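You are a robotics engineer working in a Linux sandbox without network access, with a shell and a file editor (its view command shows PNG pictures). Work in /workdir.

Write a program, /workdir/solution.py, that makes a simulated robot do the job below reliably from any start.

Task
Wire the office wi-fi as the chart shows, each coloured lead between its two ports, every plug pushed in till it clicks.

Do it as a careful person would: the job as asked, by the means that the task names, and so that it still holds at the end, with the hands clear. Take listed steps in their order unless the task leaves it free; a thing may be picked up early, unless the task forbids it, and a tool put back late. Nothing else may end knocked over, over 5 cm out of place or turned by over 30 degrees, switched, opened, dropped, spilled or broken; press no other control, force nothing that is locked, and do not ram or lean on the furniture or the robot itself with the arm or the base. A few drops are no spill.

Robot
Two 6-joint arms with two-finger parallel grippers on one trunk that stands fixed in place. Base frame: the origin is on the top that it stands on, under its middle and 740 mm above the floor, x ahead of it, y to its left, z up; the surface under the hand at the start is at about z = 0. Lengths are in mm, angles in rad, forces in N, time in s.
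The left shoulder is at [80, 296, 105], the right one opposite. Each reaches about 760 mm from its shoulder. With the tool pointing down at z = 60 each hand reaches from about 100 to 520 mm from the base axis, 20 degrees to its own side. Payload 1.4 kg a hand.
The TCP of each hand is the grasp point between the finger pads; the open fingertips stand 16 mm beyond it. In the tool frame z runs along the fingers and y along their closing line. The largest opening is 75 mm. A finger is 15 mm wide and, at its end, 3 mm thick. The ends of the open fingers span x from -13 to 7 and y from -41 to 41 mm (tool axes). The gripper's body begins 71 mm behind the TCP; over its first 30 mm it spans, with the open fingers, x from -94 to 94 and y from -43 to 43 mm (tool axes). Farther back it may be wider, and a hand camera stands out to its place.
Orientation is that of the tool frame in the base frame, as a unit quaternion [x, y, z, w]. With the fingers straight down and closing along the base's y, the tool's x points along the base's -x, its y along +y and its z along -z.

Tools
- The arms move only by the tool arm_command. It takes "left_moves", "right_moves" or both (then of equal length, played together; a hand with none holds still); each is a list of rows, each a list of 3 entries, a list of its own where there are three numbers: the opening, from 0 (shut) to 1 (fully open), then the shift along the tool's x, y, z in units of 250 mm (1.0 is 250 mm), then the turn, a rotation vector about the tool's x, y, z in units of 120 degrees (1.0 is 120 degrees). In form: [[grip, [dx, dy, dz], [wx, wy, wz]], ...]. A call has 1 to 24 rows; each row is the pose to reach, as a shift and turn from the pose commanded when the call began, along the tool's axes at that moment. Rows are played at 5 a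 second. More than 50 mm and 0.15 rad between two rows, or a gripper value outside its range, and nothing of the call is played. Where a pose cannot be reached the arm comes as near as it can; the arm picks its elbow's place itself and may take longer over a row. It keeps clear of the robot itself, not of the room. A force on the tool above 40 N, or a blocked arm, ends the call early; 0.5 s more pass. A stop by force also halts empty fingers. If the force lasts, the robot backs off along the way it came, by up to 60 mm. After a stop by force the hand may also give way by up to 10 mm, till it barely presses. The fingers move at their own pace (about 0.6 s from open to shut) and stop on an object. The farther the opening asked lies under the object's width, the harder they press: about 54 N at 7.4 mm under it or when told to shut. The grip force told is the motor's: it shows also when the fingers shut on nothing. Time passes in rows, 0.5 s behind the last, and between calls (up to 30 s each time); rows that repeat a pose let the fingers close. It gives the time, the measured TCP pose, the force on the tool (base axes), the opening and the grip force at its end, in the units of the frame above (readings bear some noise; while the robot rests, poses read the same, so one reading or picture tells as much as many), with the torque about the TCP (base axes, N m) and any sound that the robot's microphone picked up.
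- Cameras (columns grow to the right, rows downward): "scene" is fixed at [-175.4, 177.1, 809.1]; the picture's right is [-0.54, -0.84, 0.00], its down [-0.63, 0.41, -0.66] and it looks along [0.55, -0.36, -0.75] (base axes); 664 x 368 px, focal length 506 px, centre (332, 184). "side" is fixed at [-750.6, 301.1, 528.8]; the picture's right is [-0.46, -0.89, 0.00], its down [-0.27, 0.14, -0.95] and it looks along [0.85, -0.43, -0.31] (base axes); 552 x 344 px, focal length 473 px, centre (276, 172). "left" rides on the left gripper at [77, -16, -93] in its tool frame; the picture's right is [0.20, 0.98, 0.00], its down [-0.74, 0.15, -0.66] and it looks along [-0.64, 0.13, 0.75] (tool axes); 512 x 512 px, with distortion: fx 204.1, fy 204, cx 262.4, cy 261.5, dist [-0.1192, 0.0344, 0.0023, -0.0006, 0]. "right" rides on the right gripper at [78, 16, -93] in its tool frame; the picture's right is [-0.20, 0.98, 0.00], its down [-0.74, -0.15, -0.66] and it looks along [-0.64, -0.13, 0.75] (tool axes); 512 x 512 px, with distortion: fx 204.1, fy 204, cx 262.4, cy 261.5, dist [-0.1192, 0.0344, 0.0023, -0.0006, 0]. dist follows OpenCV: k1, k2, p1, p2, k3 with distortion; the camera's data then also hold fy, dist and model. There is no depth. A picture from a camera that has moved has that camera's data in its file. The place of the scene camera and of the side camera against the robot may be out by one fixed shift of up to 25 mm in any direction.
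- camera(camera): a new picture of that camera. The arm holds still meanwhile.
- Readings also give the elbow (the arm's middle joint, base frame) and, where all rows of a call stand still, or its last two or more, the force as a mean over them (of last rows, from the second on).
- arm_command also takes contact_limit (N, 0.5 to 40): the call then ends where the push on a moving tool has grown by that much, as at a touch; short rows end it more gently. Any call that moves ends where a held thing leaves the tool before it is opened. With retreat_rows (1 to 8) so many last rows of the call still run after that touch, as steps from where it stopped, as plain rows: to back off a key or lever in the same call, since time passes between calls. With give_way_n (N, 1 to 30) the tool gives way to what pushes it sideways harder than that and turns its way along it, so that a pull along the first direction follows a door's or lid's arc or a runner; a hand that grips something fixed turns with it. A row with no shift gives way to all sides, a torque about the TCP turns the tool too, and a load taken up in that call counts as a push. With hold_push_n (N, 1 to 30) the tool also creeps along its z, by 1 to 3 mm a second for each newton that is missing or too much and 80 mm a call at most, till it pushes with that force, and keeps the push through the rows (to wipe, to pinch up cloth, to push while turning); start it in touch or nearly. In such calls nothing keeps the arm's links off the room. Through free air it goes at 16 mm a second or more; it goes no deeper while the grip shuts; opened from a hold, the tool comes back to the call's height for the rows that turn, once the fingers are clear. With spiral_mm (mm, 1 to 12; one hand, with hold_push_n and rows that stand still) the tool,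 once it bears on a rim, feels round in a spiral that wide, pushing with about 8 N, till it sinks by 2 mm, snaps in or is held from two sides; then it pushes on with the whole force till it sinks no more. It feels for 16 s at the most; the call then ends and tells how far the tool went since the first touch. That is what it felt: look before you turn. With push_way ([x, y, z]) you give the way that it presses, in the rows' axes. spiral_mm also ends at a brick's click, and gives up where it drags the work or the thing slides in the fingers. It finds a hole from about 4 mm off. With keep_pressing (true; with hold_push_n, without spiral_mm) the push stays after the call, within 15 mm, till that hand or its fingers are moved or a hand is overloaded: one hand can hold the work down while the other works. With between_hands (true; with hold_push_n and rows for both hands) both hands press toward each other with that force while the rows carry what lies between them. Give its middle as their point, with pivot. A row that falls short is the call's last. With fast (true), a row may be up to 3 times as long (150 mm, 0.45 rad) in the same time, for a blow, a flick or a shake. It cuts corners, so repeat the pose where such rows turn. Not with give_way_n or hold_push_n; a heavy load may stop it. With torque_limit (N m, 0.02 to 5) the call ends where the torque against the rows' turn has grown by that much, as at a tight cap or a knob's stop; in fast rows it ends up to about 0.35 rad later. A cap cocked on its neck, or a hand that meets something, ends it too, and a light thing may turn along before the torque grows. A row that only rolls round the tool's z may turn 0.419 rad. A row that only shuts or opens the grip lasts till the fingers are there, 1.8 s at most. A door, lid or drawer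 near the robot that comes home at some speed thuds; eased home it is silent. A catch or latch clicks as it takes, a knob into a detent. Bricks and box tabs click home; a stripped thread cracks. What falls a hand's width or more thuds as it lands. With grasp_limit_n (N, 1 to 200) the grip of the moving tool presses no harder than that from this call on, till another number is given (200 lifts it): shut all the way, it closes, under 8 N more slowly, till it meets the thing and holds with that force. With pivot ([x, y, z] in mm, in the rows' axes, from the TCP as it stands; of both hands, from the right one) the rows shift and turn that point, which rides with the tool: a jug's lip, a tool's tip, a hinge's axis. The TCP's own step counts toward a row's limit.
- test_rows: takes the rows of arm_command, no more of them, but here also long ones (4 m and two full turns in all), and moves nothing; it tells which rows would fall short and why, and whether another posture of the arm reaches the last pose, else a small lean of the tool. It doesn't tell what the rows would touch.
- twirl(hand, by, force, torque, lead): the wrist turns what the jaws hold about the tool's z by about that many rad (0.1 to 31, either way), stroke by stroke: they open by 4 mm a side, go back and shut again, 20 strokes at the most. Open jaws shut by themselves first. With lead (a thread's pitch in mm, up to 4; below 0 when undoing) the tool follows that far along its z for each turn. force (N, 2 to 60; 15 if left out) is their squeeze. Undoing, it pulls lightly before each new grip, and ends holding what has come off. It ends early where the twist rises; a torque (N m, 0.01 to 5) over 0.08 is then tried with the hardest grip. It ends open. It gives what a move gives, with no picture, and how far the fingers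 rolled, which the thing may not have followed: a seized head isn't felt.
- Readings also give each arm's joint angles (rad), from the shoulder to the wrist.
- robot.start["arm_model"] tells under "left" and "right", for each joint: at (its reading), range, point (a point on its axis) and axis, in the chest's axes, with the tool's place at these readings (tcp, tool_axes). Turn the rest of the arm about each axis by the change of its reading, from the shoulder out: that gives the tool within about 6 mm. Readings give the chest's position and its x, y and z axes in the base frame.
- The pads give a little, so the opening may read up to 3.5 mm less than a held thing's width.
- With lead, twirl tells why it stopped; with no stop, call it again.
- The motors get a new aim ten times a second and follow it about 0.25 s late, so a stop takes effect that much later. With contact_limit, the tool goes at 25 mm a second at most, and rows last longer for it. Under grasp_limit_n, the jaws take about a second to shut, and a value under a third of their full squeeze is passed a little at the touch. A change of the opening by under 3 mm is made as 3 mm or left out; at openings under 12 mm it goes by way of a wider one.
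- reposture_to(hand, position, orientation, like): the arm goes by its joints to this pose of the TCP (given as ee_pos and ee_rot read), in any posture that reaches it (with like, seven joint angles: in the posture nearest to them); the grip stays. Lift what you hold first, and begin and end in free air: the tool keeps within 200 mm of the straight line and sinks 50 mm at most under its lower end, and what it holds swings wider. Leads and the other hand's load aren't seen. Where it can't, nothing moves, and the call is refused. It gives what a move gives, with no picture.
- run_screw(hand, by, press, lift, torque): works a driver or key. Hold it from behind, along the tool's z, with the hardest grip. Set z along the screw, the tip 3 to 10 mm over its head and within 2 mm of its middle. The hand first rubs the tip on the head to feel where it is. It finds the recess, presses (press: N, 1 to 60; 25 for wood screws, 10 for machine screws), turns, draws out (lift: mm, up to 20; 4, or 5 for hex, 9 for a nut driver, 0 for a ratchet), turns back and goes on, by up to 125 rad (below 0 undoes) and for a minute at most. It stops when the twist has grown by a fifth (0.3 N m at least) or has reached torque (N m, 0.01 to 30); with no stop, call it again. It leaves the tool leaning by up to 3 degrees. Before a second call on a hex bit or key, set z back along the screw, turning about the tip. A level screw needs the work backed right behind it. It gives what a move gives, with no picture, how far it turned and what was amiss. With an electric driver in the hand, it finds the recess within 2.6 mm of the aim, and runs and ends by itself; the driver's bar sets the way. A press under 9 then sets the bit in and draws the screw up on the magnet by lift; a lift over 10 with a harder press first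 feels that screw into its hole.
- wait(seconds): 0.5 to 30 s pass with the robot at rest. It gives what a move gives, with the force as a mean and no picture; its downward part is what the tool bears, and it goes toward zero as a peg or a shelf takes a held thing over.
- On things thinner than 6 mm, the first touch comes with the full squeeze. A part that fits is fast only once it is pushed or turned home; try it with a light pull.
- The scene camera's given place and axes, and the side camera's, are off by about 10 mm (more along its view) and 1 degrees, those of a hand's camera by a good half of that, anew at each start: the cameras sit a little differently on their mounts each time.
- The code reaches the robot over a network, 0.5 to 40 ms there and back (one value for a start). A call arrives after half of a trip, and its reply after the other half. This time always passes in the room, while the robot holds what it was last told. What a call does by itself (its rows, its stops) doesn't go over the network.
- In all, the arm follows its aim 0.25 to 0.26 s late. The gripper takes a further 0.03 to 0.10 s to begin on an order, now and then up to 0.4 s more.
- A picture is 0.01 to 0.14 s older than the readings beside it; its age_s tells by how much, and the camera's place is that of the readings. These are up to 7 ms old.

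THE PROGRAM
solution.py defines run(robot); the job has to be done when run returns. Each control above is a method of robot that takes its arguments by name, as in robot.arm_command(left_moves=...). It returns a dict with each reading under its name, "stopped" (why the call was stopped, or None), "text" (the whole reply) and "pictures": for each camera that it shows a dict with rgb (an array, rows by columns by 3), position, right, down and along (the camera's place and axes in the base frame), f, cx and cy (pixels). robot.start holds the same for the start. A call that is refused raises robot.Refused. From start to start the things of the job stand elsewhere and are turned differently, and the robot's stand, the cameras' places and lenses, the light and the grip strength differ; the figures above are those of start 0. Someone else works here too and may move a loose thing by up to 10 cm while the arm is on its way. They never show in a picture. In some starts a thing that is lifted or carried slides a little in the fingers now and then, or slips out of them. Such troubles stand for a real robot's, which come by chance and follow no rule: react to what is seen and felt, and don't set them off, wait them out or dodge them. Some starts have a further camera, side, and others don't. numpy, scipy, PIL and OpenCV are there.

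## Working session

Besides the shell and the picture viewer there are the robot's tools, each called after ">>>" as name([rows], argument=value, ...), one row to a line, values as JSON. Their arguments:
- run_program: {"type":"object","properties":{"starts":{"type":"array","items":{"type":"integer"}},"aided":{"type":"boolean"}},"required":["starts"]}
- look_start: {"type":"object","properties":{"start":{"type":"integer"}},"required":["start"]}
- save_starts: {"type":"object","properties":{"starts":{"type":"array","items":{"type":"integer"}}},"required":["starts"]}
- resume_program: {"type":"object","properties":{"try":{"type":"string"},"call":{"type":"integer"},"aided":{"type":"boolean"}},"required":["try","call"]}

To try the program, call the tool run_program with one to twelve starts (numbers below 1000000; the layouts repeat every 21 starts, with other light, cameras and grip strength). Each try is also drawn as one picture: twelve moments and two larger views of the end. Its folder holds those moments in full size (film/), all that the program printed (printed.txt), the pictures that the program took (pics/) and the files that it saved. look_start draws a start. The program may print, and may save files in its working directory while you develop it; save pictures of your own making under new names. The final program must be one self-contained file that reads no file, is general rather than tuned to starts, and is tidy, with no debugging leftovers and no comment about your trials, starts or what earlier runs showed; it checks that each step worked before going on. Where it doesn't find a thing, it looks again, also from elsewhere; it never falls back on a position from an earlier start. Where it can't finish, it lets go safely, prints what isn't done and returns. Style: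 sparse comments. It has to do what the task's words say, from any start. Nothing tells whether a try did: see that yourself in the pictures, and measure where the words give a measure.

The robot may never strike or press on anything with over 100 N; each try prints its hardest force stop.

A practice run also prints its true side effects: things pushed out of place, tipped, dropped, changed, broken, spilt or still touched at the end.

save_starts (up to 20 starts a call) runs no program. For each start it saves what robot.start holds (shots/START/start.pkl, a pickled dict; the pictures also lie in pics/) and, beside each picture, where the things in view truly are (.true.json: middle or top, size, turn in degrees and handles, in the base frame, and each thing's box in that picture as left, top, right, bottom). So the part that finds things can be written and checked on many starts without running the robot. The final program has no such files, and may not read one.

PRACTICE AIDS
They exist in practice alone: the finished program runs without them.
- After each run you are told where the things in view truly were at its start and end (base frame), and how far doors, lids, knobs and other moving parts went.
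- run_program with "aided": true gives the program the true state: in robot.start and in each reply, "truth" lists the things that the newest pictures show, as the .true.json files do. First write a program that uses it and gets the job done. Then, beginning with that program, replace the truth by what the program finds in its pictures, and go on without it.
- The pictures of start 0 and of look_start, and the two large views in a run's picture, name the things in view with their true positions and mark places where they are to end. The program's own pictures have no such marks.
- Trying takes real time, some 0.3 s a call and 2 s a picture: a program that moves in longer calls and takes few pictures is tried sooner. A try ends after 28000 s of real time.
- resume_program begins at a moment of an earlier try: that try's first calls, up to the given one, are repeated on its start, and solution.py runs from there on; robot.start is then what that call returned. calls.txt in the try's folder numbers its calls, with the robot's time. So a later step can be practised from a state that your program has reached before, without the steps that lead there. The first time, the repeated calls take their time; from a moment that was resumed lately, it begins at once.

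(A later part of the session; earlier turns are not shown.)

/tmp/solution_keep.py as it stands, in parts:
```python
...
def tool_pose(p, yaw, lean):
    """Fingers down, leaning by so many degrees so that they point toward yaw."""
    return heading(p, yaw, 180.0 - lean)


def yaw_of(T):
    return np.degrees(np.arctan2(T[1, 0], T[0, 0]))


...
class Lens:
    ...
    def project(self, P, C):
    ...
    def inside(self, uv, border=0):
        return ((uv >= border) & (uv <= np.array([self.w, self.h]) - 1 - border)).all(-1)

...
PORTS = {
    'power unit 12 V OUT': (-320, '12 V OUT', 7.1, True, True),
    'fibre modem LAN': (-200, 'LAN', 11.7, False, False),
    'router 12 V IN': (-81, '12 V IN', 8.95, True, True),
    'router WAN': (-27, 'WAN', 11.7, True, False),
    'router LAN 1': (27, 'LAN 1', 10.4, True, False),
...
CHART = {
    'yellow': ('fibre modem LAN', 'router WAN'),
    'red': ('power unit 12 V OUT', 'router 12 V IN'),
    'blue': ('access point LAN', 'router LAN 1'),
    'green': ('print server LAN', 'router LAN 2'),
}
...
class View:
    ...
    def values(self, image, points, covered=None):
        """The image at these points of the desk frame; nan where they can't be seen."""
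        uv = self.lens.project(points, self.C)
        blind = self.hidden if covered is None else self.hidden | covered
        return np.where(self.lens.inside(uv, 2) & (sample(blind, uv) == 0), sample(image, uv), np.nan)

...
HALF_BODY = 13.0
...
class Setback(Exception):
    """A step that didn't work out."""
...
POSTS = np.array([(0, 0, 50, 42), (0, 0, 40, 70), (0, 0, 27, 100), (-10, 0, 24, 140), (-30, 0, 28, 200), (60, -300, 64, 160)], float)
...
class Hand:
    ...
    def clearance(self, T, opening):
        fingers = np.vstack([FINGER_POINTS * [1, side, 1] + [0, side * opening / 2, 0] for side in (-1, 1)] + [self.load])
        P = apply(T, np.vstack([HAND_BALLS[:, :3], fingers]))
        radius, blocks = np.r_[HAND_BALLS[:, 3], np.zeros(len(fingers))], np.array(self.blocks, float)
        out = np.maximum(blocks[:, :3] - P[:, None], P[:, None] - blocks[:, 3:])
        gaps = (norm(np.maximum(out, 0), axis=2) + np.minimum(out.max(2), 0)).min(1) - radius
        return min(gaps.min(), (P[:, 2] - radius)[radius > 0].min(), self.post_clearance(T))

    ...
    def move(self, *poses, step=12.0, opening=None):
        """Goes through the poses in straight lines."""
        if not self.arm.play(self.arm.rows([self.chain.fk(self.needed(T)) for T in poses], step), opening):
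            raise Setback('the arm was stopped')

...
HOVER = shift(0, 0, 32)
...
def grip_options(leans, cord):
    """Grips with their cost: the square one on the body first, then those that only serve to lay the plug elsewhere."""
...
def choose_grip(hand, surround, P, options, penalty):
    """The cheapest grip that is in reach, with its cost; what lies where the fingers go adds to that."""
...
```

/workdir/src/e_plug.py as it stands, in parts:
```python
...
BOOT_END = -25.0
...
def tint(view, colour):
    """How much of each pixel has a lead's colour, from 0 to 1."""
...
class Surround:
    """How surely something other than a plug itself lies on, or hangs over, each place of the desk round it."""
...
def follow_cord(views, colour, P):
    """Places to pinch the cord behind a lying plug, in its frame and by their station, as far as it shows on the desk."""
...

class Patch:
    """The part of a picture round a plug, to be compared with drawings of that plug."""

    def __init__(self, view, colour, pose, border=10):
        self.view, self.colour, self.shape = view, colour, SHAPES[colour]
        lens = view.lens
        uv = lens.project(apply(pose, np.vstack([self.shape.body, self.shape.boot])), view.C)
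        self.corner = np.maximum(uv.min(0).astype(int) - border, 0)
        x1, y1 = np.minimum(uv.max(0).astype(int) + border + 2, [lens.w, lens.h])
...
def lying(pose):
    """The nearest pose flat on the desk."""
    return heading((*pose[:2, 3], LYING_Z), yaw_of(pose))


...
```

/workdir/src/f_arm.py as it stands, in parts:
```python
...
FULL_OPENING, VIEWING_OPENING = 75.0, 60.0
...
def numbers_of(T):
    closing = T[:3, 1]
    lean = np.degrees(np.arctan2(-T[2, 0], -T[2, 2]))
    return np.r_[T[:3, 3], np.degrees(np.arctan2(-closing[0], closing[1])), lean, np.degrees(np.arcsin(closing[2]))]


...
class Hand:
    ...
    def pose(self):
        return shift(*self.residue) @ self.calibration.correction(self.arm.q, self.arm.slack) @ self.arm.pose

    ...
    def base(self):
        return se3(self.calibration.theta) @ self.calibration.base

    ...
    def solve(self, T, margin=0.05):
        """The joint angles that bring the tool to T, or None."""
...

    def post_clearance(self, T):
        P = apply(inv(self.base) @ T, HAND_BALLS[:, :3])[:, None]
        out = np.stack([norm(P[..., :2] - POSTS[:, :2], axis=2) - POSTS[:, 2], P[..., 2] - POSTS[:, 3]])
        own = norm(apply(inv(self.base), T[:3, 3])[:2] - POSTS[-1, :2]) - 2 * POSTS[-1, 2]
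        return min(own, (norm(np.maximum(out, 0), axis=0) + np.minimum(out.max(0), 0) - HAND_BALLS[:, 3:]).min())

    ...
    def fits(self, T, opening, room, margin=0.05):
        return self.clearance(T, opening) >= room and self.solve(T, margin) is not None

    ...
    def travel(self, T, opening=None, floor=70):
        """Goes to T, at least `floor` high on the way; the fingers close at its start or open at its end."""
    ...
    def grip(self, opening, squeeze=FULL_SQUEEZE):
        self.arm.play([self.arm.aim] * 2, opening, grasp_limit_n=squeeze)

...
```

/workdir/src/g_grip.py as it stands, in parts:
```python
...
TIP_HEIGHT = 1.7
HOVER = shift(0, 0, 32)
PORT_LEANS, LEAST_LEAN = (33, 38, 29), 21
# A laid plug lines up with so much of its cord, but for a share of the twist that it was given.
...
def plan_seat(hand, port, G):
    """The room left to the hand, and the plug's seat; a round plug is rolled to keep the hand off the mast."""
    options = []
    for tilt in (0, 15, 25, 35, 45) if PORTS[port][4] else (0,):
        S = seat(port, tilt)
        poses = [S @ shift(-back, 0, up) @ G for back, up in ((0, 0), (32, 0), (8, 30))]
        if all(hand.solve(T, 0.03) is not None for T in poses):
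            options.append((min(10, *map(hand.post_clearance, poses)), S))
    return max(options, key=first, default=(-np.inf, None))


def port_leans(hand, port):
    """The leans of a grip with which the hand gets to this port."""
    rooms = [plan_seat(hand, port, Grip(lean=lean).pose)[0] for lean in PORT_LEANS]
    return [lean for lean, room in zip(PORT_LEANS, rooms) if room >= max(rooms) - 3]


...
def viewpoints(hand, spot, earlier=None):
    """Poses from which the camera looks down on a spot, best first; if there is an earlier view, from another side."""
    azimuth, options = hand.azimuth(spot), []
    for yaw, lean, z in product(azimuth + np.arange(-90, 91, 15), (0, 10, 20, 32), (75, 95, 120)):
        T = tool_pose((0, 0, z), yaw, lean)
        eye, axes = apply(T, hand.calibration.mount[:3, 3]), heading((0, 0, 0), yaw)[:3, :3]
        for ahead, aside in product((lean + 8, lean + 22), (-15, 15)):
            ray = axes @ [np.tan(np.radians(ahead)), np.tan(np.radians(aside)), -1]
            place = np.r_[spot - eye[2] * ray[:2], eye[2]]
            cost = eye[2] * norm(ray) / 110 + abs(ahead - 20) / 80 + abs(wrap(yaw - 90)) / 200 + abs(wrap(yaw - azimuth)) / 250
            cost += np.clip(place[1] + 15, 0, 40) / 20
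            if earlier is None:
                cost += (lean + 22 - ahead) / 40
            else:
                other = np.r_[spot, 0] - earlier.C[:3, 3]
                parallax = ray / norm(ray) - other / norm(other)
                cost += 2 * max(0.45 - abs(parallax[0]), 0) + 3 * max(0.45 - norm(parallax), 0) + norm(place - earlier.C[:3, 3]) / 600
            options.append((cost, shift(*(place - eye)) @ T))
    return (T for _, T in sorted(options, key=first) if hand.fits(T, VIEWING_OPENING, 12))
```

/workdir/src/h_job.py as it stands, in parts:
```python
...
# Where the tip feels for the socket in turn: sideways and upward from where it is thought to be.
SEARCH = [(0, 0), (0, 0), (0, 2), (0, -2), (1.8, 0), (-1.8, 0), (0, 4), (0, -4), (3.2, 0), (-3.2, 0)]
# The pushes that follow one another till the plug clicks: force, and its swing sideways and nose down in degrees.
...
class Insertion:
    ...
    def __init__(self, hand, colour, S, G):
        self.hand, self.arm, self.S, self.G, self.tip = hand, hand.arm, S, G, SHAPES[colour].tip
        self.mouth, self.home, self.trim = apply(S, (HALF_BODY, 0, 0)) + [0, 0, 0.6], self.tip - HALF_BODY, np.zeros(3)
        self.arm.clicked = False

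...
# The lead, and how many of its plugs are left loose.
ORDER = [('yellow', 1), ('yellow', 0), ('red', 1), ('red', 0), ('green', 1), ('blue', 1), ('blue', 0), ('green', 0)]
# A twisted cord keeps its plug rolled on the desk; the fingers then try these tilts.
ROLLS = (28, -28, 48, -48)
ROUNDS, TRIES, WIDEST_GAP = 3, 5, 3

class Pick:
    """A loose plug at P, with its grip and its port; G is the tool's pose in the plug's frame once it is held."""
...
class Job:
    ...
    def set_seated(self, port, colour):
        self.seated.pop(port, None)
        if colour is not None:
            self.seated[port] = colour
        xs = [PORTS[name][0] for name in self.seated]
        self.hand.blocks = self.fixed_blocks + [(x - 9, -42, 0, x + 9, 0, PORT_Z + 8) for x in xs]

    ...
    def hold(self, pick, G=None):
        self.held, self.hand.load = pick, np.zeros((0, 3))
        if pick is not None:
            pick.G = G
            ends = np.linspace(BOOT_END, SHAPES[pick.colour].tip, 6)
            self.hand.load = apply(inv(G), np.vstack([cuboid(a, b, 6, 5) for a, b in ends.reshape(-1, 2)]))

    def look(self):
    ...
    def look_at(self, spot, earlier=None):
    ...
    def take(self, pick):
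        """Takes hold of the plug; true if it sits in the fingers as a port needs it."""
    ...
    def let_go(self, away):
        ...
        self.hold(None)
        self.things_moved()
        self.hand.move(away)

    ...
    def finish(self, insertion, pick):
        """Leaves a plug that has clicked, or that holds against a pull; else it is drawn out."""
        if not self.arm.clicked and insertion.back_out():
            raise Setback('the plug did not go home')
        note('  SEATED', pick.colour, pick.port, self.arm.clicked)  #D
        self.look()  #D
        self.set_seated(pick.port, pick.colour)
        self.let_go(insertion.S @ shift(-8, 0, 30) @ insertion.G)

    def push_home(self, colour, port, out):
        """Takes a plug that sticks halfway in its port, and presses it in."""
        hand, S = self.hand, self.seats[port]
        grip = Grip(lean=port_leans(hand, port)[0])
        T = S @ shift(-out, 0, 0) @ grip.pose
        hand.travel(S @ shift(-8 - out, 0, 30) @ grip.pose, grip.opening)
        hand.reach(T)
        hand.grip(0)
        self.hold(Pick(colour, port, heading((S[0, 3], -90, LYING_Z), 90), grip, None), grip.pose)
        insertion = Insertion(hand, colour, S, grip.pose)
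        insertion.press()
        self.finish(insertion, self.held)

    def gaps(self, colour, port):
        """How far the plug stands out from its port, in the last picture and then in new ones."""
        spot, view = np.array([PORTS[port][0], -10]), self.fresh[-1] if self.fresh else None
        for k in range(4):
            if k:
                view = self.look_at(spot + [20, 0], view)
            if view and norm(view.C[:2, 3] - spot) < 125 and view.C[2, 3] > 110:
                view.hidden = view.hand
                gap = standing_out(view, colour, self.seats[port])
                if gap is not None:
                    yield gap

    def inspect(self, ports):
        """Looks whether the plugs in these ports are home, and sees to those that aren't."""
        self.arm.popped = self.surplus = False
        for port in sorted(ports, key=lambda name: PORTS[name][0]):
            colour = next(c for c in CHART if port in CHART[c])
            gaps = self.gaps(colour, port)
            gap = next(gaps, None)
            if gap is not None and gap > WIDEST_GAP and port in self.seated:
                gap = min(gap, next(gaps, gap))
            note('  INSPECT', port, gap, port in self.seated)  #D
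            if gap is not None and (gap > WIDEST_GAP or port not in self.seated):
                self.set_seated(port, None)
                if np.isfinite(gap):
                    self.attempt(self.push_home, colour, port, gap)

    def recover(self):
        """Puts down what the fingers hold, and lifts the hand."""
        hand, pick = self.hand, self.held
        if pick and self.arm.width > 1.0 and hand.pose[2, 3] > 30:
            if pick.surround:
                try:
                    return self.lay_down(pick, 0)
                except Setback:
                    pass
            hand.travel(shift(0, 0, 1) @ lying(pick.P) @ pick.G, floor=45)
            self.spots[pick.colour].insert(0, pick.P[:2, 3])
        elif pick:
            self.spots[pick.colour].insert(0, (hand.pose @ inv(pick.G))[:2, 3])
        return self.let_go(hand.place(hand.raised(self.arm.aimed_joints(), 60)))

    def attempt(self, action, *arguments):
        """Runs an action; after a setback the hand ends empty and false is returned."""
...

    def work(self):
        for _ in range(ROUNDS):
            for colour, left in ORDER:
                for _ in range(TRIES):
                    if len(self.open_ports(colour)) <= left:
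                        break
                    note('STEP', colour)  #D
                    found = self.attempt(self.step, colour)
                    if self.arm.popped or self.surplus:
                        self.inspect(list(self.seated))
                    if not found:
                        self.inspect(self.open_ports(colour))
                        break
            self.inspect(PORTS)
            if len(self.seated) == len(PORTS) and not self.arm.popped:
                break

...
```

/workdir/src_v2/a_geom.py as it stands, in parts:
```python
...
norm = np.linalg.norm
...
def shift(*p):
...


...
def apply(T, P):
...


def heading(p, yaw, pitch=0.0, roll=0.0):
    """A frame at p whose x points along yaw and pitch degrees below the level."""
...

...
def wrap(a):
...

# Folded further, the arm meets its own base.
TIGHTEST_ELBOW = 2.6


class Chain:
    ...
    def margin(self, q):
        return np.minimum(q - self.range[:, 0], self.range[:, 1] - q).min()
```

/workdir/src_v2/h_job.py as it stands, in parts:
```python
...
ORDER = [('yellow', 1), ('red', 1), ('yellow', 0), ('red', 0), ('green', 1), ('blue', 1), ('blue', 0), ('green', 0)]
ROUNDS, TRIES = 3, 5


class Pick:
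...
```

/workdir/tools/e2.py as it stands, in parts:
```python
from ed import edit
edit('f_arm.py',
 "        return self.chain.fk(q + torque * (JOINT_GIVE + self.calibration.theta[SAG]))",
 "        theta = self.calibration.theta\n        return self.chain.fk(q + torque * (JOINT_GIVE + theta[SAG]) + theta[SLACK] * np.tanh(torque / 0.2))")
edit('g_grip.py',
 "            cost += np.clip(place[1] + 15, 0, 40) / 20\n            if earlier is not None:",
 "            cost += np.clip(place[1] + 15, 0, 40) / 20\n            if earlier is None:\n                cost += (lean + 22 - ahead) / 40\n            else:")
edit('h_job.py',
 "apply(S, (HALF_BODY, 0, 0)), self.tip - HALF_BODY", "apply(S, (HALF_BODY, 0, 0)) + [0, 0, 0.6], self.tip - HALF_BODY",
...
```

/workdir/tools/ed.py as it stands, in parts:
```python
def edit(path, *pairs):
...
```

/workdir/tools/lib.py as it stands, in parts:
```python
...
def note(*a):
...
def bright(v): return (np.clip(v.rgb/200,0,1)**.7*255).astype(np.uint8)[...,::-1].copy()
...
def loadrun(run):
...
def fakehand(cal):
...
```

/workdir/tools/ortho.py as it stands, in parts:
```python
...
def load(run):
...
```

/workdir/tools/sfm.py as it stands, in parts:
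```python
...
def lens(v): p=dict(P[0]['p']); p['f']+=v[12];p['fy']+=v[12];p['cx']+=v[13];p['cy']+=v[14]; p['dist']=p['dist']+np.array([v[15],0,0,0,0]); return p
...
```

View /workdir/view/a.png

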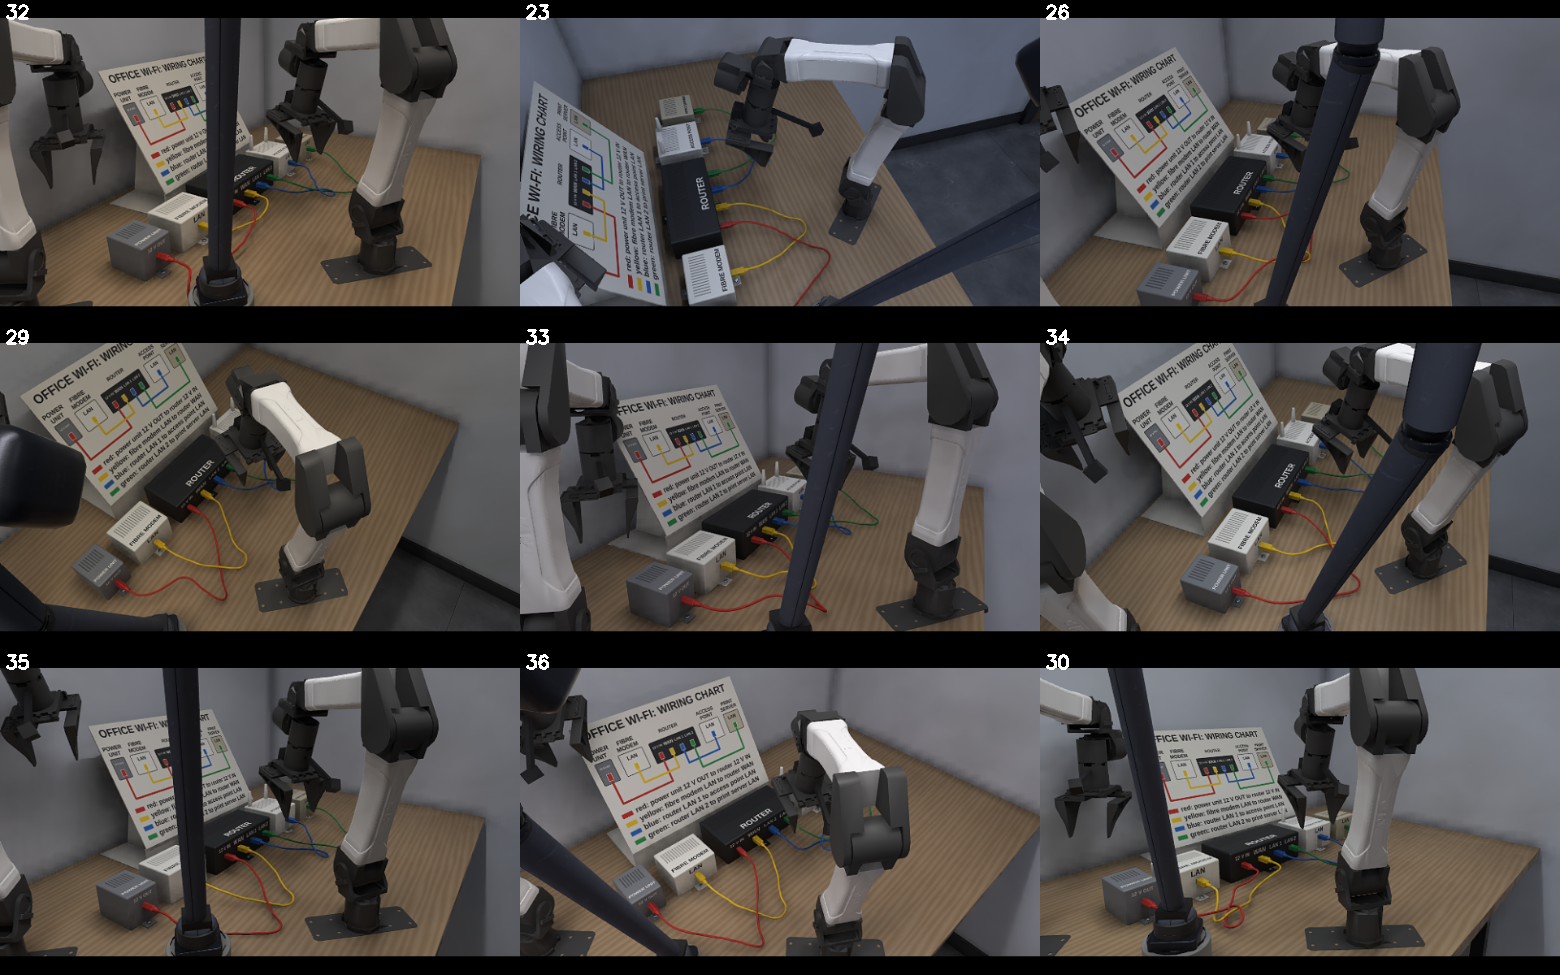

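```bash
cd /workdir/tools; cp -r ../src ../src_v3; cat > e1.py <<'E'
from ed import edit
edit('a_geom.py',
'''# Folded further, the arm meets its own base.
TIGHTEST_ELBOW = 2.6
''','''# Folded further, the arm meets its own base; stretched further, it no longer holds its pose.
TIGHTEST_ELBOW, STRAIGHTEST_ELBOW = 2.6, 0.5
''',
'''        return np.minimum(q - self.range[:, 0], self.range[:, 1] - q).min()''',
'''        return min((q - self.range[:, 0]).min(), (self.range[:, 1] - q).min(), (q[2] - STRAIGHTEST_ELBOW) / 4)''')
edit('f_arm.py',
'''    def post_clearance(self, T):''','''    def eased(self, T):
        """T, leaning further if the arm would be stretched too far."""
        return next((E for E in (T @ heading((0, 0, 0), 0, -lean) for lean in (0, 3, 6, 9)) if self.solve(E, 0.04) is not None), T)

    def post_clearance(self, T):''')
edit('g_grip.py',
'(33, 38, 29), 21','(33, 38, 29, 41), 21',
('''        poses = [S @ shift(-back''','''    return max(options'''),
'''        poses = [S @ G, S @ shift(-32, 0, 0) @ G, hand.eased(S @ LEAVING @ G)]
        joints = [hand.solve(T, 0.03) for T in poses]
        if all(q is not None for q in joints):
            options.append((min(10, 40 * (joints[0][2] - 0.6), *map(hand.post_clearance, poses)), S))
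''',
'if room >= max(rooms) - 3]','if room >= max(rooms) - 3][:3]',
'HOVER = shift(0, 0, 32)','HOVER, LEAVING = shift(0, 0, 32), shift(-8, 0, 30)',
'if hand.fits(T, VIEWING_OPENING, 12))','if hand.fits(T, VIEWING_OPENING, 12, 0.075))',
'(0, 10, 20, 32), (75, 95, 120)','(0, 10, 20, 32, 42), (75, 95, 120)',
'abs(wrap(yaw - azimuth)) / 250\n','abs(wrap(yaw - azimuth)) / 250\n            cost += 0.5 * (lean > 40)\n')
edit('h_job.py',
"[('yellow', 1), ('yellow', 0), ('red', 1), ('red', 0),","[('red', 1), ('yellow', 1), ('yellow', 0), ('red', 0),",
'''        self.mouth, self.home, self.trim = apply(S, (HALF_BODY, 0, 0)) + [0, 0, 0.6], self.tip - HALF_BODY, np.zeros(3)
''','''        # As the arm pushes, the tip creeps down and, on the far side, outward.
        self.mouth = apply(S, (HALF_BODY, 0, 0)) + [-1.1 * (S[0, 3] > 0), 0, 0.6]
        self.home, self.trim = self.tip - HALF_BODY, np.zeros(3)
''',
'[(0, 0), (0, 0), (0, 2), (0, -2), (1.8, 0), (-1.8, 0), (0, 4), (0, -4), (3.2, 0), (-3.2, 0)]',
'[(0, 0), (0, 0), (0, -2), (0, 2), (-1.8, 0), (1.8, 0), (0, 4), (0, -4), (-3.2, 0), (3.2, 0)]',
'self.let_go(insertion.S @ shift(-8, 0, 30) @ insertion.G)','self.let_go(self.hand.eased(insertion.S @ LEAVING @ insertion.G))',
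'hand.travel(S @ shift(-8 - out, 0, 30) @ grip.pose, grip.opening)','hand.travel(hand.eased(S @ shift(-out, 0, 0) @ LEAVING @ grip.pose), grip.opening)',
'ROUNDS, TRIES, WIDEST_GAP = 3, 5, 3','ROUNDS, TRIES = 3, 5\n# A plug that is home stands out by no more than this; one that has clicked is doubted only beyond the wider gap.\nHOME_GAP, WIDEST_GAP = 2, 4',
'''            if view and norm(view.C[:2, 3] - spot) < 125 and view.C[2, 3] > 110:''',
'''            if view and len(view.points) and norm(view.C[:2, 3] - spot) < (150 if k else 125) and view.C[2, 3] > 80:''',
('''            gaps = self.gaps(colour, port)''','''    def recover'''),
'''            gaps, allowed = self.gaps(colour, port), WIDEST_GAP if port in self.seated else HOME_GAP
            gap = next(gaps, None)
            if gap is not None and gap > allowed and port in self.seated:
                gap = min(gap, next(gaps, gap))
            note('  INSPECT', port, gap, port in self.seated)  #D
            if gap is not None:
                self.set_seated(port, colour if gap <= allowed else None)
                if allowed < gap < np.inf:
                    self.attempt(self.push_home, colour, port, gap)

''')
E
python3 e1.py; cat > t2.py <<'E'
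from lib import *
import glob
for run in ['015_start31','015_start33','015_start35','014_start6']:
    LOG,cal,V=loadrun(run); h=fakehand(cal)
    print(run,[port_leans(h,p) for p in PORTS])
    for p in ('print server LAN','access point LAN'):
        spot=np.array([PORTS[p][0]+20,-10])
        for T in islice(viewpoints(h,spot,V[len(V)-3]),0,17,8): print('   ',p[:5],numbers_of(T),'cam',(T@cal.mount)[:3,3],round(h.solve(T)[2],2))
E
python3 t2.py; grep -E "INSPECT|view [0-9]+ marks" ../runs/015_start32/notes.txt | tail -16 | cut -c1-110
```

```text
015_start31 [[33, 29], [33, 38, 29], [33, 38, 29], [33, 38, 29], [33, 38, 29], [33, 38, 29], [33, 38, 29], [38, 41]]
    print [368.95 -71.79  75.    51.01  32.    -0.  ] cam [ 275.13 -150.95  113.82] 0.81
    print [312.48 -62.95  95.    66.01  32.    -0.  ] cam [ 242.35 -163.69  133.82] 1.07
    print [374.51 -57.95  95.    36.01  42.     0.  ] cam [ 259.43 -113.02  112.3 ] 1.13
    acces [245.35 -63.47  75.     0.32  32.    -0.  ] cam [124.66 -41.03 113.82] 1.48
    acces [205.9  -70.18  75.     0.32  20.    -0.  ] cam [ 95.92 -47.68 138.04] 1.42
    acces [232.73 -73.36  75.    45.32  32.     0.  ] cam [ 131.53 -142.83  113.82] 1.69
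015_start33 [[33, 29], [33, 38, 29], [33, 38, 29], [33, 38, 29], [33, 38, 29], [33, 38, 29], [33, 38, 29], [38, 41]]
    print [387.3  -44.21  95.    54.49  42.    -0.  ] cam [ 297.86 -133.77  109.95] 0.83
    print [356.74 -70.04  75.    39.49  32.     0.  ] cam [ 250.64 -130.54  111.4 ] 0.95
    print [ 361.8  -121.8    95.     69.49   42.      0.  ] cam [ 298.6  -231.46  109.95] 1.17
    acces [272.98 -39.04  75.    94.35  32.    -0.  ] cam [ 261.38 -160.63  111.4 ] 1.02
    acces [212.4  -67.86  75.     4.35  20.     0.  ] cam [100.98 -55.49 135.63] 1.31
    acces [263.65 -51.76  75.    79.35  32.     0.  ] cam [ 220.99 -166.21  111.4 ] 1.29
015_start35 [[29], [33, 38, 29], [33, 38, 29], [33, 38, 29], [33, 38, 29], [33, 38, 29], [33, 38, 29], [33, 38, 29]]
    print [380.03 -58.59  75.    65.72  32.     0.  ] cam [ 314.67 -159.91  109.84] 0.84
    print [384.27 -64.68 120.    65.72  42.     0.  ] cam [ 317.16 -169.86  133.6 ] 0.99
    print [311.6  -98.85 120.    80.72  32.    -0.  ] cam [ 274.69 -213.64  154.84] 1.17
    acces [247.6  -57.04  75.     0.64  32.     0.  ] cam [128.17 -40.46 109.84] 1.62
    acces [279.52 -20.03 120.    90.64  32.     0.  ] cam [ 262.94 -139.45  154.84] 1.02
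    acces [231.52 -65.94  75.    45.64  32.     0.  ] cam [ 135.34 -138.66  109.84] 1.82
014_start6 [[33, 29], [33, 38, 29], [33, 38, 29], [33, 38, 29], [33, 38, 29], [33, 38, 29], [33, 38, 29], [38, 41]]
    print [377.53 -53.51  95.    65.56  42.     0.  ] cam [ 322.09 -143.9   111.98] 0.9
    print [328.66 -35.05  95.    80.56  42.    -0.  ] cam [ 298.5  -136.72  111.98] 1.02
    print [346.29 -58.48  95.     5.56  32.     0.  ] cam [244.81 -55.23 129.99] 0.89
    acces [253.58 -50.68  75.    14.88  20.    -0.  ] cam [162.07 -61.48 130.16] 1.18
    acces [236.81 -60.26  75.    29.88  10.     0.  ] cam [160.73 -88.92 145.16] 1.0
    acces [209.43 -61.93  75.    -0.12  10.     0.  ] cam [129.21 -48.71 145.16] 1.19
[242]     view 75 marks 3 tool [-233.42  -20.28   94.45   77.87    0.15   -0.09] res [-0.03  0.17 -0.27]
[242]   INSPECT power unit 12 V OUT 0 True
[242]   INSPECT fibre modem LAN 0 True
[244]     view 76 marks 6 tool [-99.05   7.98 116.55  83.82  19.74   0.25] res [ 0.02  0.26 -0.19]
[244]   INSPECT router 12 V IN -1 True
[246]     view 77 marks 6 tool [ 36.64 -38.72  76.29  74.85  20.16  -0.34] res [-0.26  0.33 -0.14]
[248]     view 78 marks 5 tool [-37.56  12.39 122.64  74.65  20.21   0.21] res [ 0.23  0.18 -0.18]
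[248]   INSPECT router WAN 1 True
[250]     view 79 marks 5 tool [110.1  -24.39 118.98  65.94  20.21  -0.23] res [ 0.06 -0.14 -0.1 ]
[250]   INSPECT router LAN 1 -1 True
[250]   INSPECT router LAN 2 -1 True
[252]     view 80 marks 2 tool [255.3  -48.83  76.78  60.68  20.22   0.02] res [0.15 0.17 0.08]
[254]     view 81 marks 1 tool [246.91 -55.44  73.16   0.67  31.68   0.05] res [-0.13 -0.37  0.2 ]
[254]   INSPECT access point LAN 3 True
[256]     view 82 marks 1 tool [388.03 -42.9   97.03  35.57  32.55  -0.06] res [ 0.03 -0.41  0.23]
[256]   INSPECT print server LAN 1 True
```

```bash
cd /workdir/tools; sed -i 's/(150 if k else 125)/(175 if k else 125)/' ../src/h_job.py; cat > t2.py <<'E'
from lib import *
ims=[]
for run in ('015_start32','015_start35'):
    LOG,cal,V=loadrun(run); h=fakehand(cal)
    a=np.radians(np.arange(0,361,10)); ringp=apply(h.base,np.c_[50*np.cos(a),50*np.sin(a),0*a]); c=apply(h.base,[0,0,0]); print(c, apply(h.base,[60,-300,0]))
    sc=[]
    for i in range(len(V)):
        d=V.vs[i]; uv=V.lens.project(c+[40,20,0],d['C']); 
        if V.lens.inside(uv,30) and uv[1]<330 and ((c-d['C'][:3,3])@d['C'][:3,2])>0: sc.append((norm(c-d['C'][:3,3]),i))
    print(sorted(sc)[:8])
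    for _,i in sorted(sc)[:3]:
        v=V[i]; im=bright(v); cv2.polylines(im,[np.int32(v.lens.project(ringp,v.C)*16)],False,(255,0,255),1,cv2.LINE_AA,4); cv2.putText(im,str(i),(5,18),0,0.6,(255,255,255),2); ims.append(im[:400])
while len(ims)%3: ims.append(ims[0]*0)
cv2.imwrite('/workdir/view/a.png',np.vstack([np.hstack(ims[k:k+3]) for k in range(0,len(ims),3)]))
for spot in ((-290,-170),(-260,-190)):
  for T in islice(viewpoints(h,np.array(spot)),0,17,8): print(numbers_of(T),'cam',(T@cal.mount)[:3,3])
E
python3 t2.py
```

```text
[-350.71 -161.52   -4.13] [ -94.85 -329.25   -3.68]
[(np.float64(117.497248533273), 21), (np.float64(190.46179045044295), 24), (np.float64(193.58737344774892), 26), (np.float64(209.4412106451472), 28), (np.float64(232.9463590091673), 29), (np.float64(241.28929432096822), 25), (np.float64(258.8379199781946), 31), (np.float64(262.29097302417864), 27)]
[-341.81 -154.75   -5.34] [ -87.22 -324.39   -4.38]
[(np.float64(103.89035590193166), 22), (np.float64(180.23982765518528), 85), (np.float64(247.2929699233321), 86), (np.float64(253.9931927488097), 83), (np.float64(259.34531298118986), 84), (np.float64(364.50141136149807), 2), (np.float64(487.0736524196387), 37), (np.float64(487.87705384693953), 61)]
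[-229.61 -147.05   75.     97.48    0.      0.  ] cam [-236.61 -231.33  167.73]
[-256.31 -121.94   75.    142.48   10.     -0.  ] cam [-189.88 -195.53  151.96]
[-272.76  -96.13   75.    127.48   10.      0.  ] cam [-227.64 -184.4   151.96]
[-199.37 -167.72   75.     96.85    0.      0.  ] cam [-207.29 -251.92  167.73]
[-225.78 -142.32   75.    141.85   10.      0.  ] cam [-160.17 -216.63  151.96]
[-248.98 -126.35   75.    156.85    0.      0.  ] cam [-180.02 -175.31  167.73]
```

View /workdir/view/a.png

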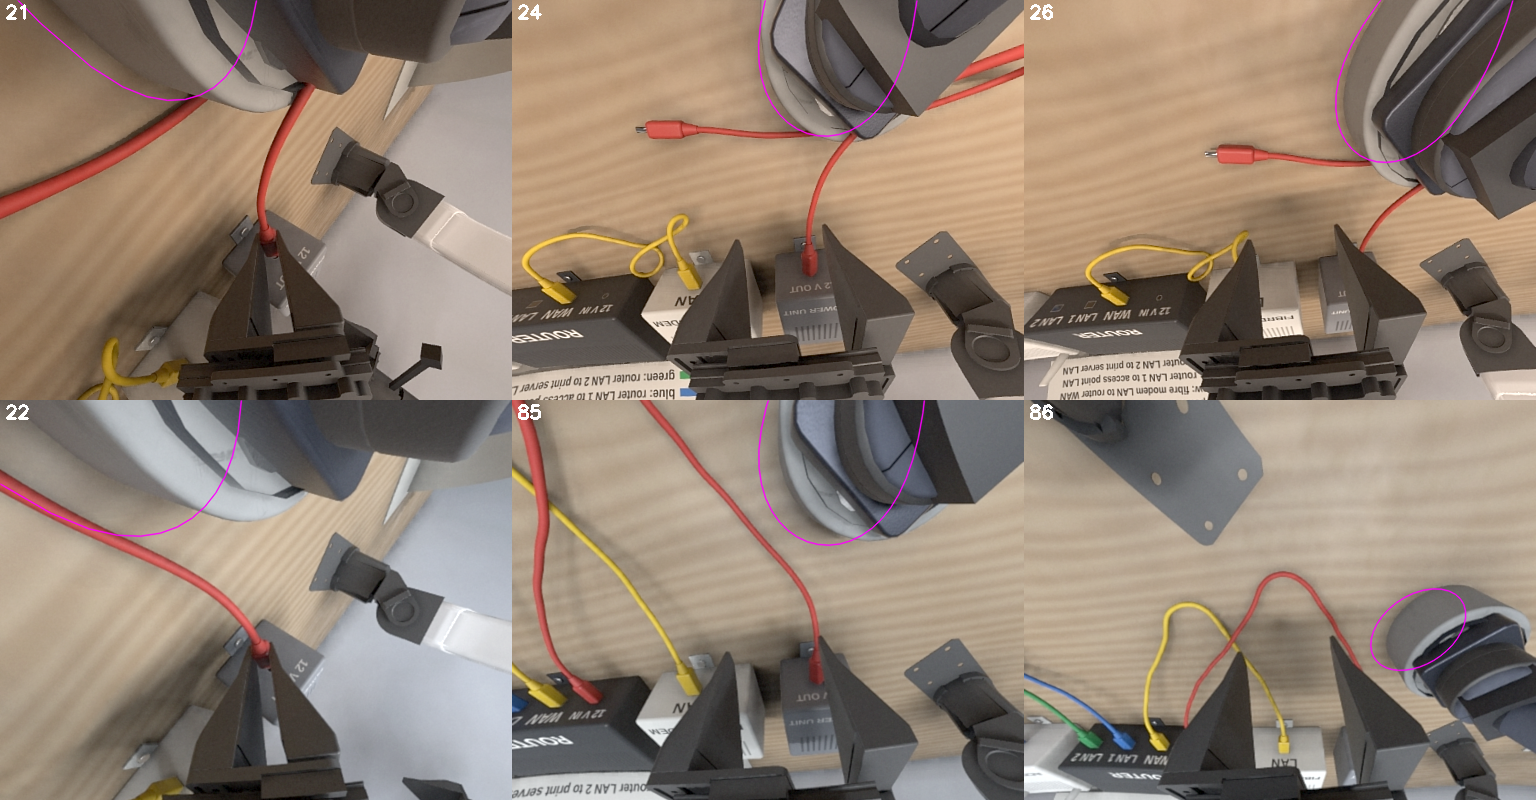

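```bash
cd /workdir/tools; ls ../shots | wc -l; cat > t2.py <<'E'
import json,glob,numpy as np
np.set_printoptions(precision=0,suppress=True,linewidth=200)
c,s=np.cos(np.radians(-45)),np.sin(np.radians(-45)); R=np.array([[c,-s],[s,c]])
o=np.array([300,-88])-R@[-81,-13]
for d in sorted(glob.glob('../shots/*'),key=lambda d:int(d.split('/')[-1])):
    k=int(d.split('/')[-1]); T={}
    for f in glob.glob(d+'/pics/*.true.json'):
        j=json.load(open(f)); j=j if isinstance(j,list) else j.get('things',j)
        for t in j: T[(t['name'],tuple(np.round(t.get('centre',t.get('middle')))))]=t
    out=[]
    for col in ('red','yellow','blue','green'):
        m=[R.T@(np.array(p[:2])-o) for (n,p) in T if n==col+' lead']; pl=[R.T@(np.array(p[:2])-o) for (n,p) in T if n==col+' plug']
        out.append(col[0].upper()+' '+(str(m[0].astype(int)) if m else '-')+' p '+(str(np.mean(pl,0).astype(int)) if pl else '-'))
    print(k,' | '.join(o_.ljust(30) for o_ in out))
E
python3 t2.py
```

```text
40
0 R [-199  -92] p [ -90 -172]    | Y [-210 -140] p [-125  -61]    | B [199 -27] p [ 90 -46]        | G [ 106 -148] p [-15 -82]     
1 R [-126 -181] p [   5 -150]    | Y [-242  -75] p [-125  -58]    | B [201 -34] p [ 84 -42]        | G [ 240 -196] p [ 107 -160]   
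2 R [-159 -191] p [ -24 -207]    | Y [-141 -119] p [-27 -93]      | B [174 -34] p [ 57 -26]        | G [ 308 -149] p [ 171 -152]   
3 R [-120 -127] p [   0 -189]    | Y [-170  -54] p [-53 -52]      | B [181 -33] p [ 64 -28]        | G [ 247 -136] p [ 111 -157]   
4 R [-181  -92] p [ -67 -166]    | Y [-153 -148] p [-59 -78]      | B [179 -34] p [ 61 -41]        | G [205 -99] p [  68 -114]     
5 R [-172 -150] p [ -36 -157]    | Y [-204  -40] p [-87 -34]      | B [276 -64] p [158 -72]        | G [ 183 -232] p [  57 -177]   
6 R [-122 -128] p [  -1 -192]    | Y [-106  -83] p [ 10 -94]      | B [211 -85] p [ 96 -56]        | G [ 288 -104] p [ 161 -157]   
7 R [-213 -105] p [-102 -184]    | Y [-133 -155] p [-39 -87]      | B [225 -97] p [115 -56]        | G [ 186 -231] p [  56 -187]   
8 R [-143 -111] p [ -18 -163]    | Y [-143 -160] p [-60 -77]      | B [220 -44] p [103 -35]        | G [ 215 -107] p [  77 -105]   
9 R [-194 -114] p [ -67 -164]    | Y [-209  -82] p [-92 -89]      | B [226 -43] p [109 -33]        | G [ 158 -146] p [  24 -116]   
10 R [-169 -162] p [ -33 -155]    | Y [-233  -52] p [-117  -34]    | B [262 -85] p [146 -66]        | G [ 259 -217] p [ 130 -168]   
11 R [-245 -107] p [-120 -161]    | Y [-105  -54] p [  -1 -109]    | B [283 -76] p [167 -59]        | G [ 231 -253] p [ 107 -195]   
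12 R [-232  -59] p [-105 -109]    | Y [-150   13] p [-40 -10]      | B [175 -40] p [68  7]          | G [ 223 -120] p [  90 -153]   
13 R [-153 -173] p [ -17 -182]    | Y [-264  -33] p [-147  -33]    | B [ 116 -133] p [   1 -108]    | G [ 244 -207] p [ 108 -189]   
14 R [-117 -177] p [  19 -182]    | Y [-133  -79] p [-14 -86]      | B [ 218 -114] p [120 -48]      | G [ 299 -160] p [ 162 -167]   
15 R [-140 -158] p [ -11 -202]    | Y [-114  -80] p [   2 -101]    | B [199 -49] p [ 84 -26]        | G [ 234 -178] p [ 100 -149]   
16 R [-253  -90] p [-132 -153]    | Y [-126  -66] p [ -8 -74]      | B [254 -85] p [137 -78]        | G [ 121 -227] p [   5 -154]   
17 R [-238 -245] p [-120 -177]    | Y [-148 -112] p [-44 -54]      | B [235 -34] p [121 -56]        | G [ 104 -136] p [ -14 -204]   
18 R [-164 -184] p [ -28 -176]    | Y [-241  -51] p [-126  -79]    | B [184 -81] p [ 67 -66]        | G [ 302 -117] p [ 166 -140]   
19 R [-154  -70] p [ -33 -133]    | Y [-218   20] p [-105    0]    | B [249 -65] p [151   0]        | G [ 203 -176] p [  73 -133]   
20 R [-131 -195] p [   4 -186]    | Y [-269  -40] p [-153  -52]    | B [180 -49] p [ 63 -63]        | G [ 248 -196] p [ 117 -153]   
21 R [-199  -92] p [ -90 -172]    | Y [-210 -140] p [-125  -61]    | B [199 -27] p [ 90 -46]        | G [ 106 -148] p [-15 -82]     
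22 R [-126 -181] p [   5 -150]    | Y [-242  -75] p [-127  -39]    | B [201 -34] p [ 84 -42]        | G [ 240 -196] p [ 107 -160]   
23 R [-159 -191] p [ -24 -207]    | Y [-141 -119] p [-27 -93]      | B [174 -34] p [ 57 -26]        | G [ 308 -149] p [ 171 -152]   
24 R [-120 -127] p [   0 -189]    | Y [-170  -54] p [-53 -52]      | B [181 -33] p [ 64 -28]        | G [ 247 -136] p [ 111 -157]   
25 R [-181  -92] p [ -67 -166]    | Y [-153 -148] p [-59 -78]      | B [179 -34] p [ 61 -41]        | G [205 -99] p [  68 -114]     
26 R [-172 -150] p [ -36 -157]    | Y [-204  -40] p [-87 -34]      | B [276 -64] p [158 -72]        | G [ 183 -232] p [  57 -177]   
27 R [-122 -128] p [  -1 -192]    | Y [-106  -83] p [ 10 -94]      | B [211 -85] p [ 96 -56]        | G [ 288 -104] p [ 161 -157]   
28 R [-213 -105] p [-114 -200]    | Y [-133 -155] p [-39 -87]      | B [225 -97] p [115 -56]        | G [ 186 -231] p [  56 -187]   
29 R [-143 -111] p [ -18 -163]    | Y [-143 -160] p [-60 -77]      | B [220 -44] p [103 -35]        | G [ 215 -107] p [  77 -105]   
30 R [-194 -114] p [ -67 -164]    | Y [-209  -82] p [-92 -89]      | B [226 -43] p [109 -33]        | G [ 158 -146] p [  24 -116]   
31 R [-169 -162] p [ -33 -155]    | Y [-233  -52] p [-117  -34]    | B [262 -85] p [146 -66]        | G [ 259 -217] p [ 130 -168]   
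32 R [-245 -107] p [-120 -161]    | Y [-105  -54] p [  -1 -109]    | B [283 -76] p [167 -59]        | G [ 231 -253] p [ 107 -195]   
33 R [-232  -59] p [-105 -109]    | Y [-150   13] p [-40 -10]      | B [175 -40] p [68  7]          | G [ 223 -120] p [  90 -153]   
34 R [-153 -173] p [ -17 -182]    | Y [-264  -33] p [-147  -33]    | B [ 116 -133] p [   1 -108]    | G [ 244 -207] p [ 108 -189]   
35 R [-117 -177] p [  19 -182]    | Y [-133  -79] p [-14 -86]      | B [ 218 -114] p [120 -48]      | G [ 299 -160] p [ 162 -167]   
36 R [-140 -158] p [ -11 -202]    | Y [-114  -80] p [   2 -101]    | B [199 -49] p [ 84 -26]        | G [ 234 -178] p [ 100 -149]   
37 R [-253  -90] p [-132 -153]    | Y [-126  -66] p [ -8 -74]      | B [254 -85] p [137 -78]        | G [ 121 -227] p [   5 -154]   
38 R [-238 -245] p [-120 -177]    | Y [-148 -112] p [-44 -54]      | B [235 -34] p [121 -56]        | G [ 104 -136] p [ -14 -204]   
39 R [-164 -184] p [ -28 -176]    | Y [-241  -51] p [-126  -79]    | B [184 -81] p [ 67 -66]        | G [ 302 -117] p [ 166 -140]   
```

```bash
cd /workdir/tools; cat > e2.py <<'E'
from ed import edit
edit('e_plug.py',
'''class Patch:''','''def round_about(centre, radii, angles, z):
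    r, a = np.meshgrid(radii, np.radians(angles))
    return np.dstack([centre[0] + r * np.cos(a), centre[1] + r * np.sin(a), z + 0 * r])


def lies_against(view, colour, foot, radius):
    """Whether a lead shows close to the rim of a round foot."""
    seen = view.values(tint(view, colour), round_about(foot, radius + np.arange(1, 7), np.arange(-100, 121, 2), 3))
    note('  against', colour, (np.nan_to_num(seen) > 0.5).sum(0), np.isfinite(seen).mean())  #D
    return (np.nan_to_num(seen) > 0.5).any(1).sum() > 2


def way_out(views, colour, foot):
    """Where a cord leaves a foot toward the free desk: the pose that a plug on it would have, or None."""
    angles = np.arange(-80, 56)
    points = round_about(foot, [92, 95, 98], angles, 3)
    seen = np.nan_to_num(np.fmin.reduce([view.values(tint(view, colour), points) for view in views])).mean(1)
    k = seen.argmax()
    return lying(heading(points[k, 1], angles[k] + 180) @ shift(-BOOT_END, 0, 0)) if seen[k] > 0.3 else None


class Patch:''')
edit('h_job.py',
'''    def work(self):''','''    def draw_off(self, colour, view):
        """Pinches a cord that lies against the mast's foot, lightly enough for it to slide, and draws it away."""
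        hand, foot = self.hand, self.hand.base[:3, 3]
        views = [v for v in (view, self.look_at(foot[:2] + (110, 20), view)) if v]
        P = way_out(views, colour, foot)
        if P is None:
            raise Setback('the cord was not found at the mast')
        surround = Surround(views, colour, P)
        pinches = [option for option in grip_options([], follow_cord(views, colour, P)) if option[1].on_cord]
        grip = choose_grip(hand, surround, P, pinches, lambda _: 0.05 * self.random.random())[1]
        if grip is None:
            raise Setback('the cord lies out of reach')
        note('  pinch', P[:3, 3], yaw_of(P), grip.bearing, (P @ grip.place)[:3, 3])  #D
        self.take(Pick(colour, None, P, grip, surround))
        self.hold(None)
        T = shift(80, 0, 0) @ hand.pose
        hand.move(shift(0, 0, 8) @ hand.pose, shift(0, 0, 8) @ T, shift(0, 0, 2) @ T, step=8)
        self.let_go(HOVER @ T)

    def clear_mast(self):
        """No lead is to be left lying against the robot."""
        foot = self.hand.base[:3, 3]
        for _ in range(TRIES):
            self.hand.travel(tool_pose(foot + (135, 55, 95), 165, 0), VIEWING_OPENING)
            view = self.look()
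            colour = next((colour for colour in CHART if lies_against(view, colour, foot, POSTS[0, 2])), None)
            if colour is None:
                return
            self.attempt(self.draw_off, colour, view)
        print('A lead still lies against the mast.')

    def work(self):''',
'''            self.inspect(PORTS)
            if len''','''            self.attempt(self.clear_mast)
            self.inspect(PORTS)
            if len''')
E
python3 e2.py; cat > t2.py <<'E'
from lib import *
import glob
for run in sorted(glob.glob('../runs/01[45]_*')):
    LOG,cal,V=loadrun(run.split('/')[-1]); h=fakehand(cal); foot=h.base[:3,3]
    T=tool_pose(foot + (135, 55, 95), 165, 0); q=h.solve(T)
    print(run[-7:],foot,round(h.clearance(T,60)),q, (T@cal.mount)[:3,3])
E
python3 t2.py | head -8; cat build.sh; grep -n "view 75 marks" -B8 ../runs/015_start32/notes.txt | cut -c1-130
```

```text
_start0 [-352.13 -161.02   -4.63] 57 [ 1.36  0.06  1.88  1.19  1.56 -0.72] [-147.95 -146.66  185.31]
_start1 [-349.41 -158.31   -5.05] 56 [ 1.36  0.06  1.88  1.17  1.55 -0.74] [-144.24 -141.62  180.62]
_start3 [-339.61 -154.57   -9.09] 56 [ 1.37  0.07  1.89  1.13  1.59 -0.78] [-141.16 -132.65  170.45]
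_start4 [-348.05 -157.53   -5.6 ] 56 [ 1.36  0.06  1.88  1.16  1.54 -0.72] [-147.69 -135.23  179.23]
_start6 [-367.75 -173.28    0.65] 55 [ 1.38  0.06  1.89  1.24  1.51 -0.63] [-171.56 -148.2   178.69]
_start7 [-345.73 -156.58   -1.91] 56 [ 1.37  0.06  1.87  1.16  1.56 -0.7 ] [-137.11 -140.34  190.15]
start23 [-343.24 -156.54   -8.49] 57 [ 1.36  0.07  1.88  1.15  1.59 -0.71] [-129.01 -139.17  183.31]
start26 [-353.79 -158.42   -4.49] 55 [ 1.37  0.08  1.88  1.17  1.53 -0.68] [-144.08 -138.63  183.99]
#!/bin/bash
# usage: build.sh [extra files...]  -> solution.py from src/[a-v]_*.py + extras
cd /workdir/src; cat [a-v]_*.py "$@" > ../solution.py; python -m py_compile ../solution.py && echo built $(wc -l < ../solution.py)
435-[237]       tip [-1.34 12.93  0.45] ang [ 0.39 -0.03  0.27] trim [1.08 0.06 1.75]
436-[237]   pressed 24 (0, 0)
437-[237]   SEATED green router LAN 2 True
438-[238]     view 74 marks 5 tool [ 80.87 -25.37  50.55  90.12  32.77   0.31] res [ 0.44 -0.72 -0.38]
439-[239]         arm 2 t 379.3 w 23.8
440-[240]         arm 3 t 380.4 w 23.8
441-[240]   travel [-234.8   -21.49   95.     77.53    0.      0.  ] routes 2 wanted 10 spare 3.1
442-[241]         arm 12 t 383.5 w 59.8
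443:[242]     view 75 marks 3 tool [-233.42  -20.28   94.45   77.87    0.15   -0.09] res [-0.03  0.17 -0.27]
```

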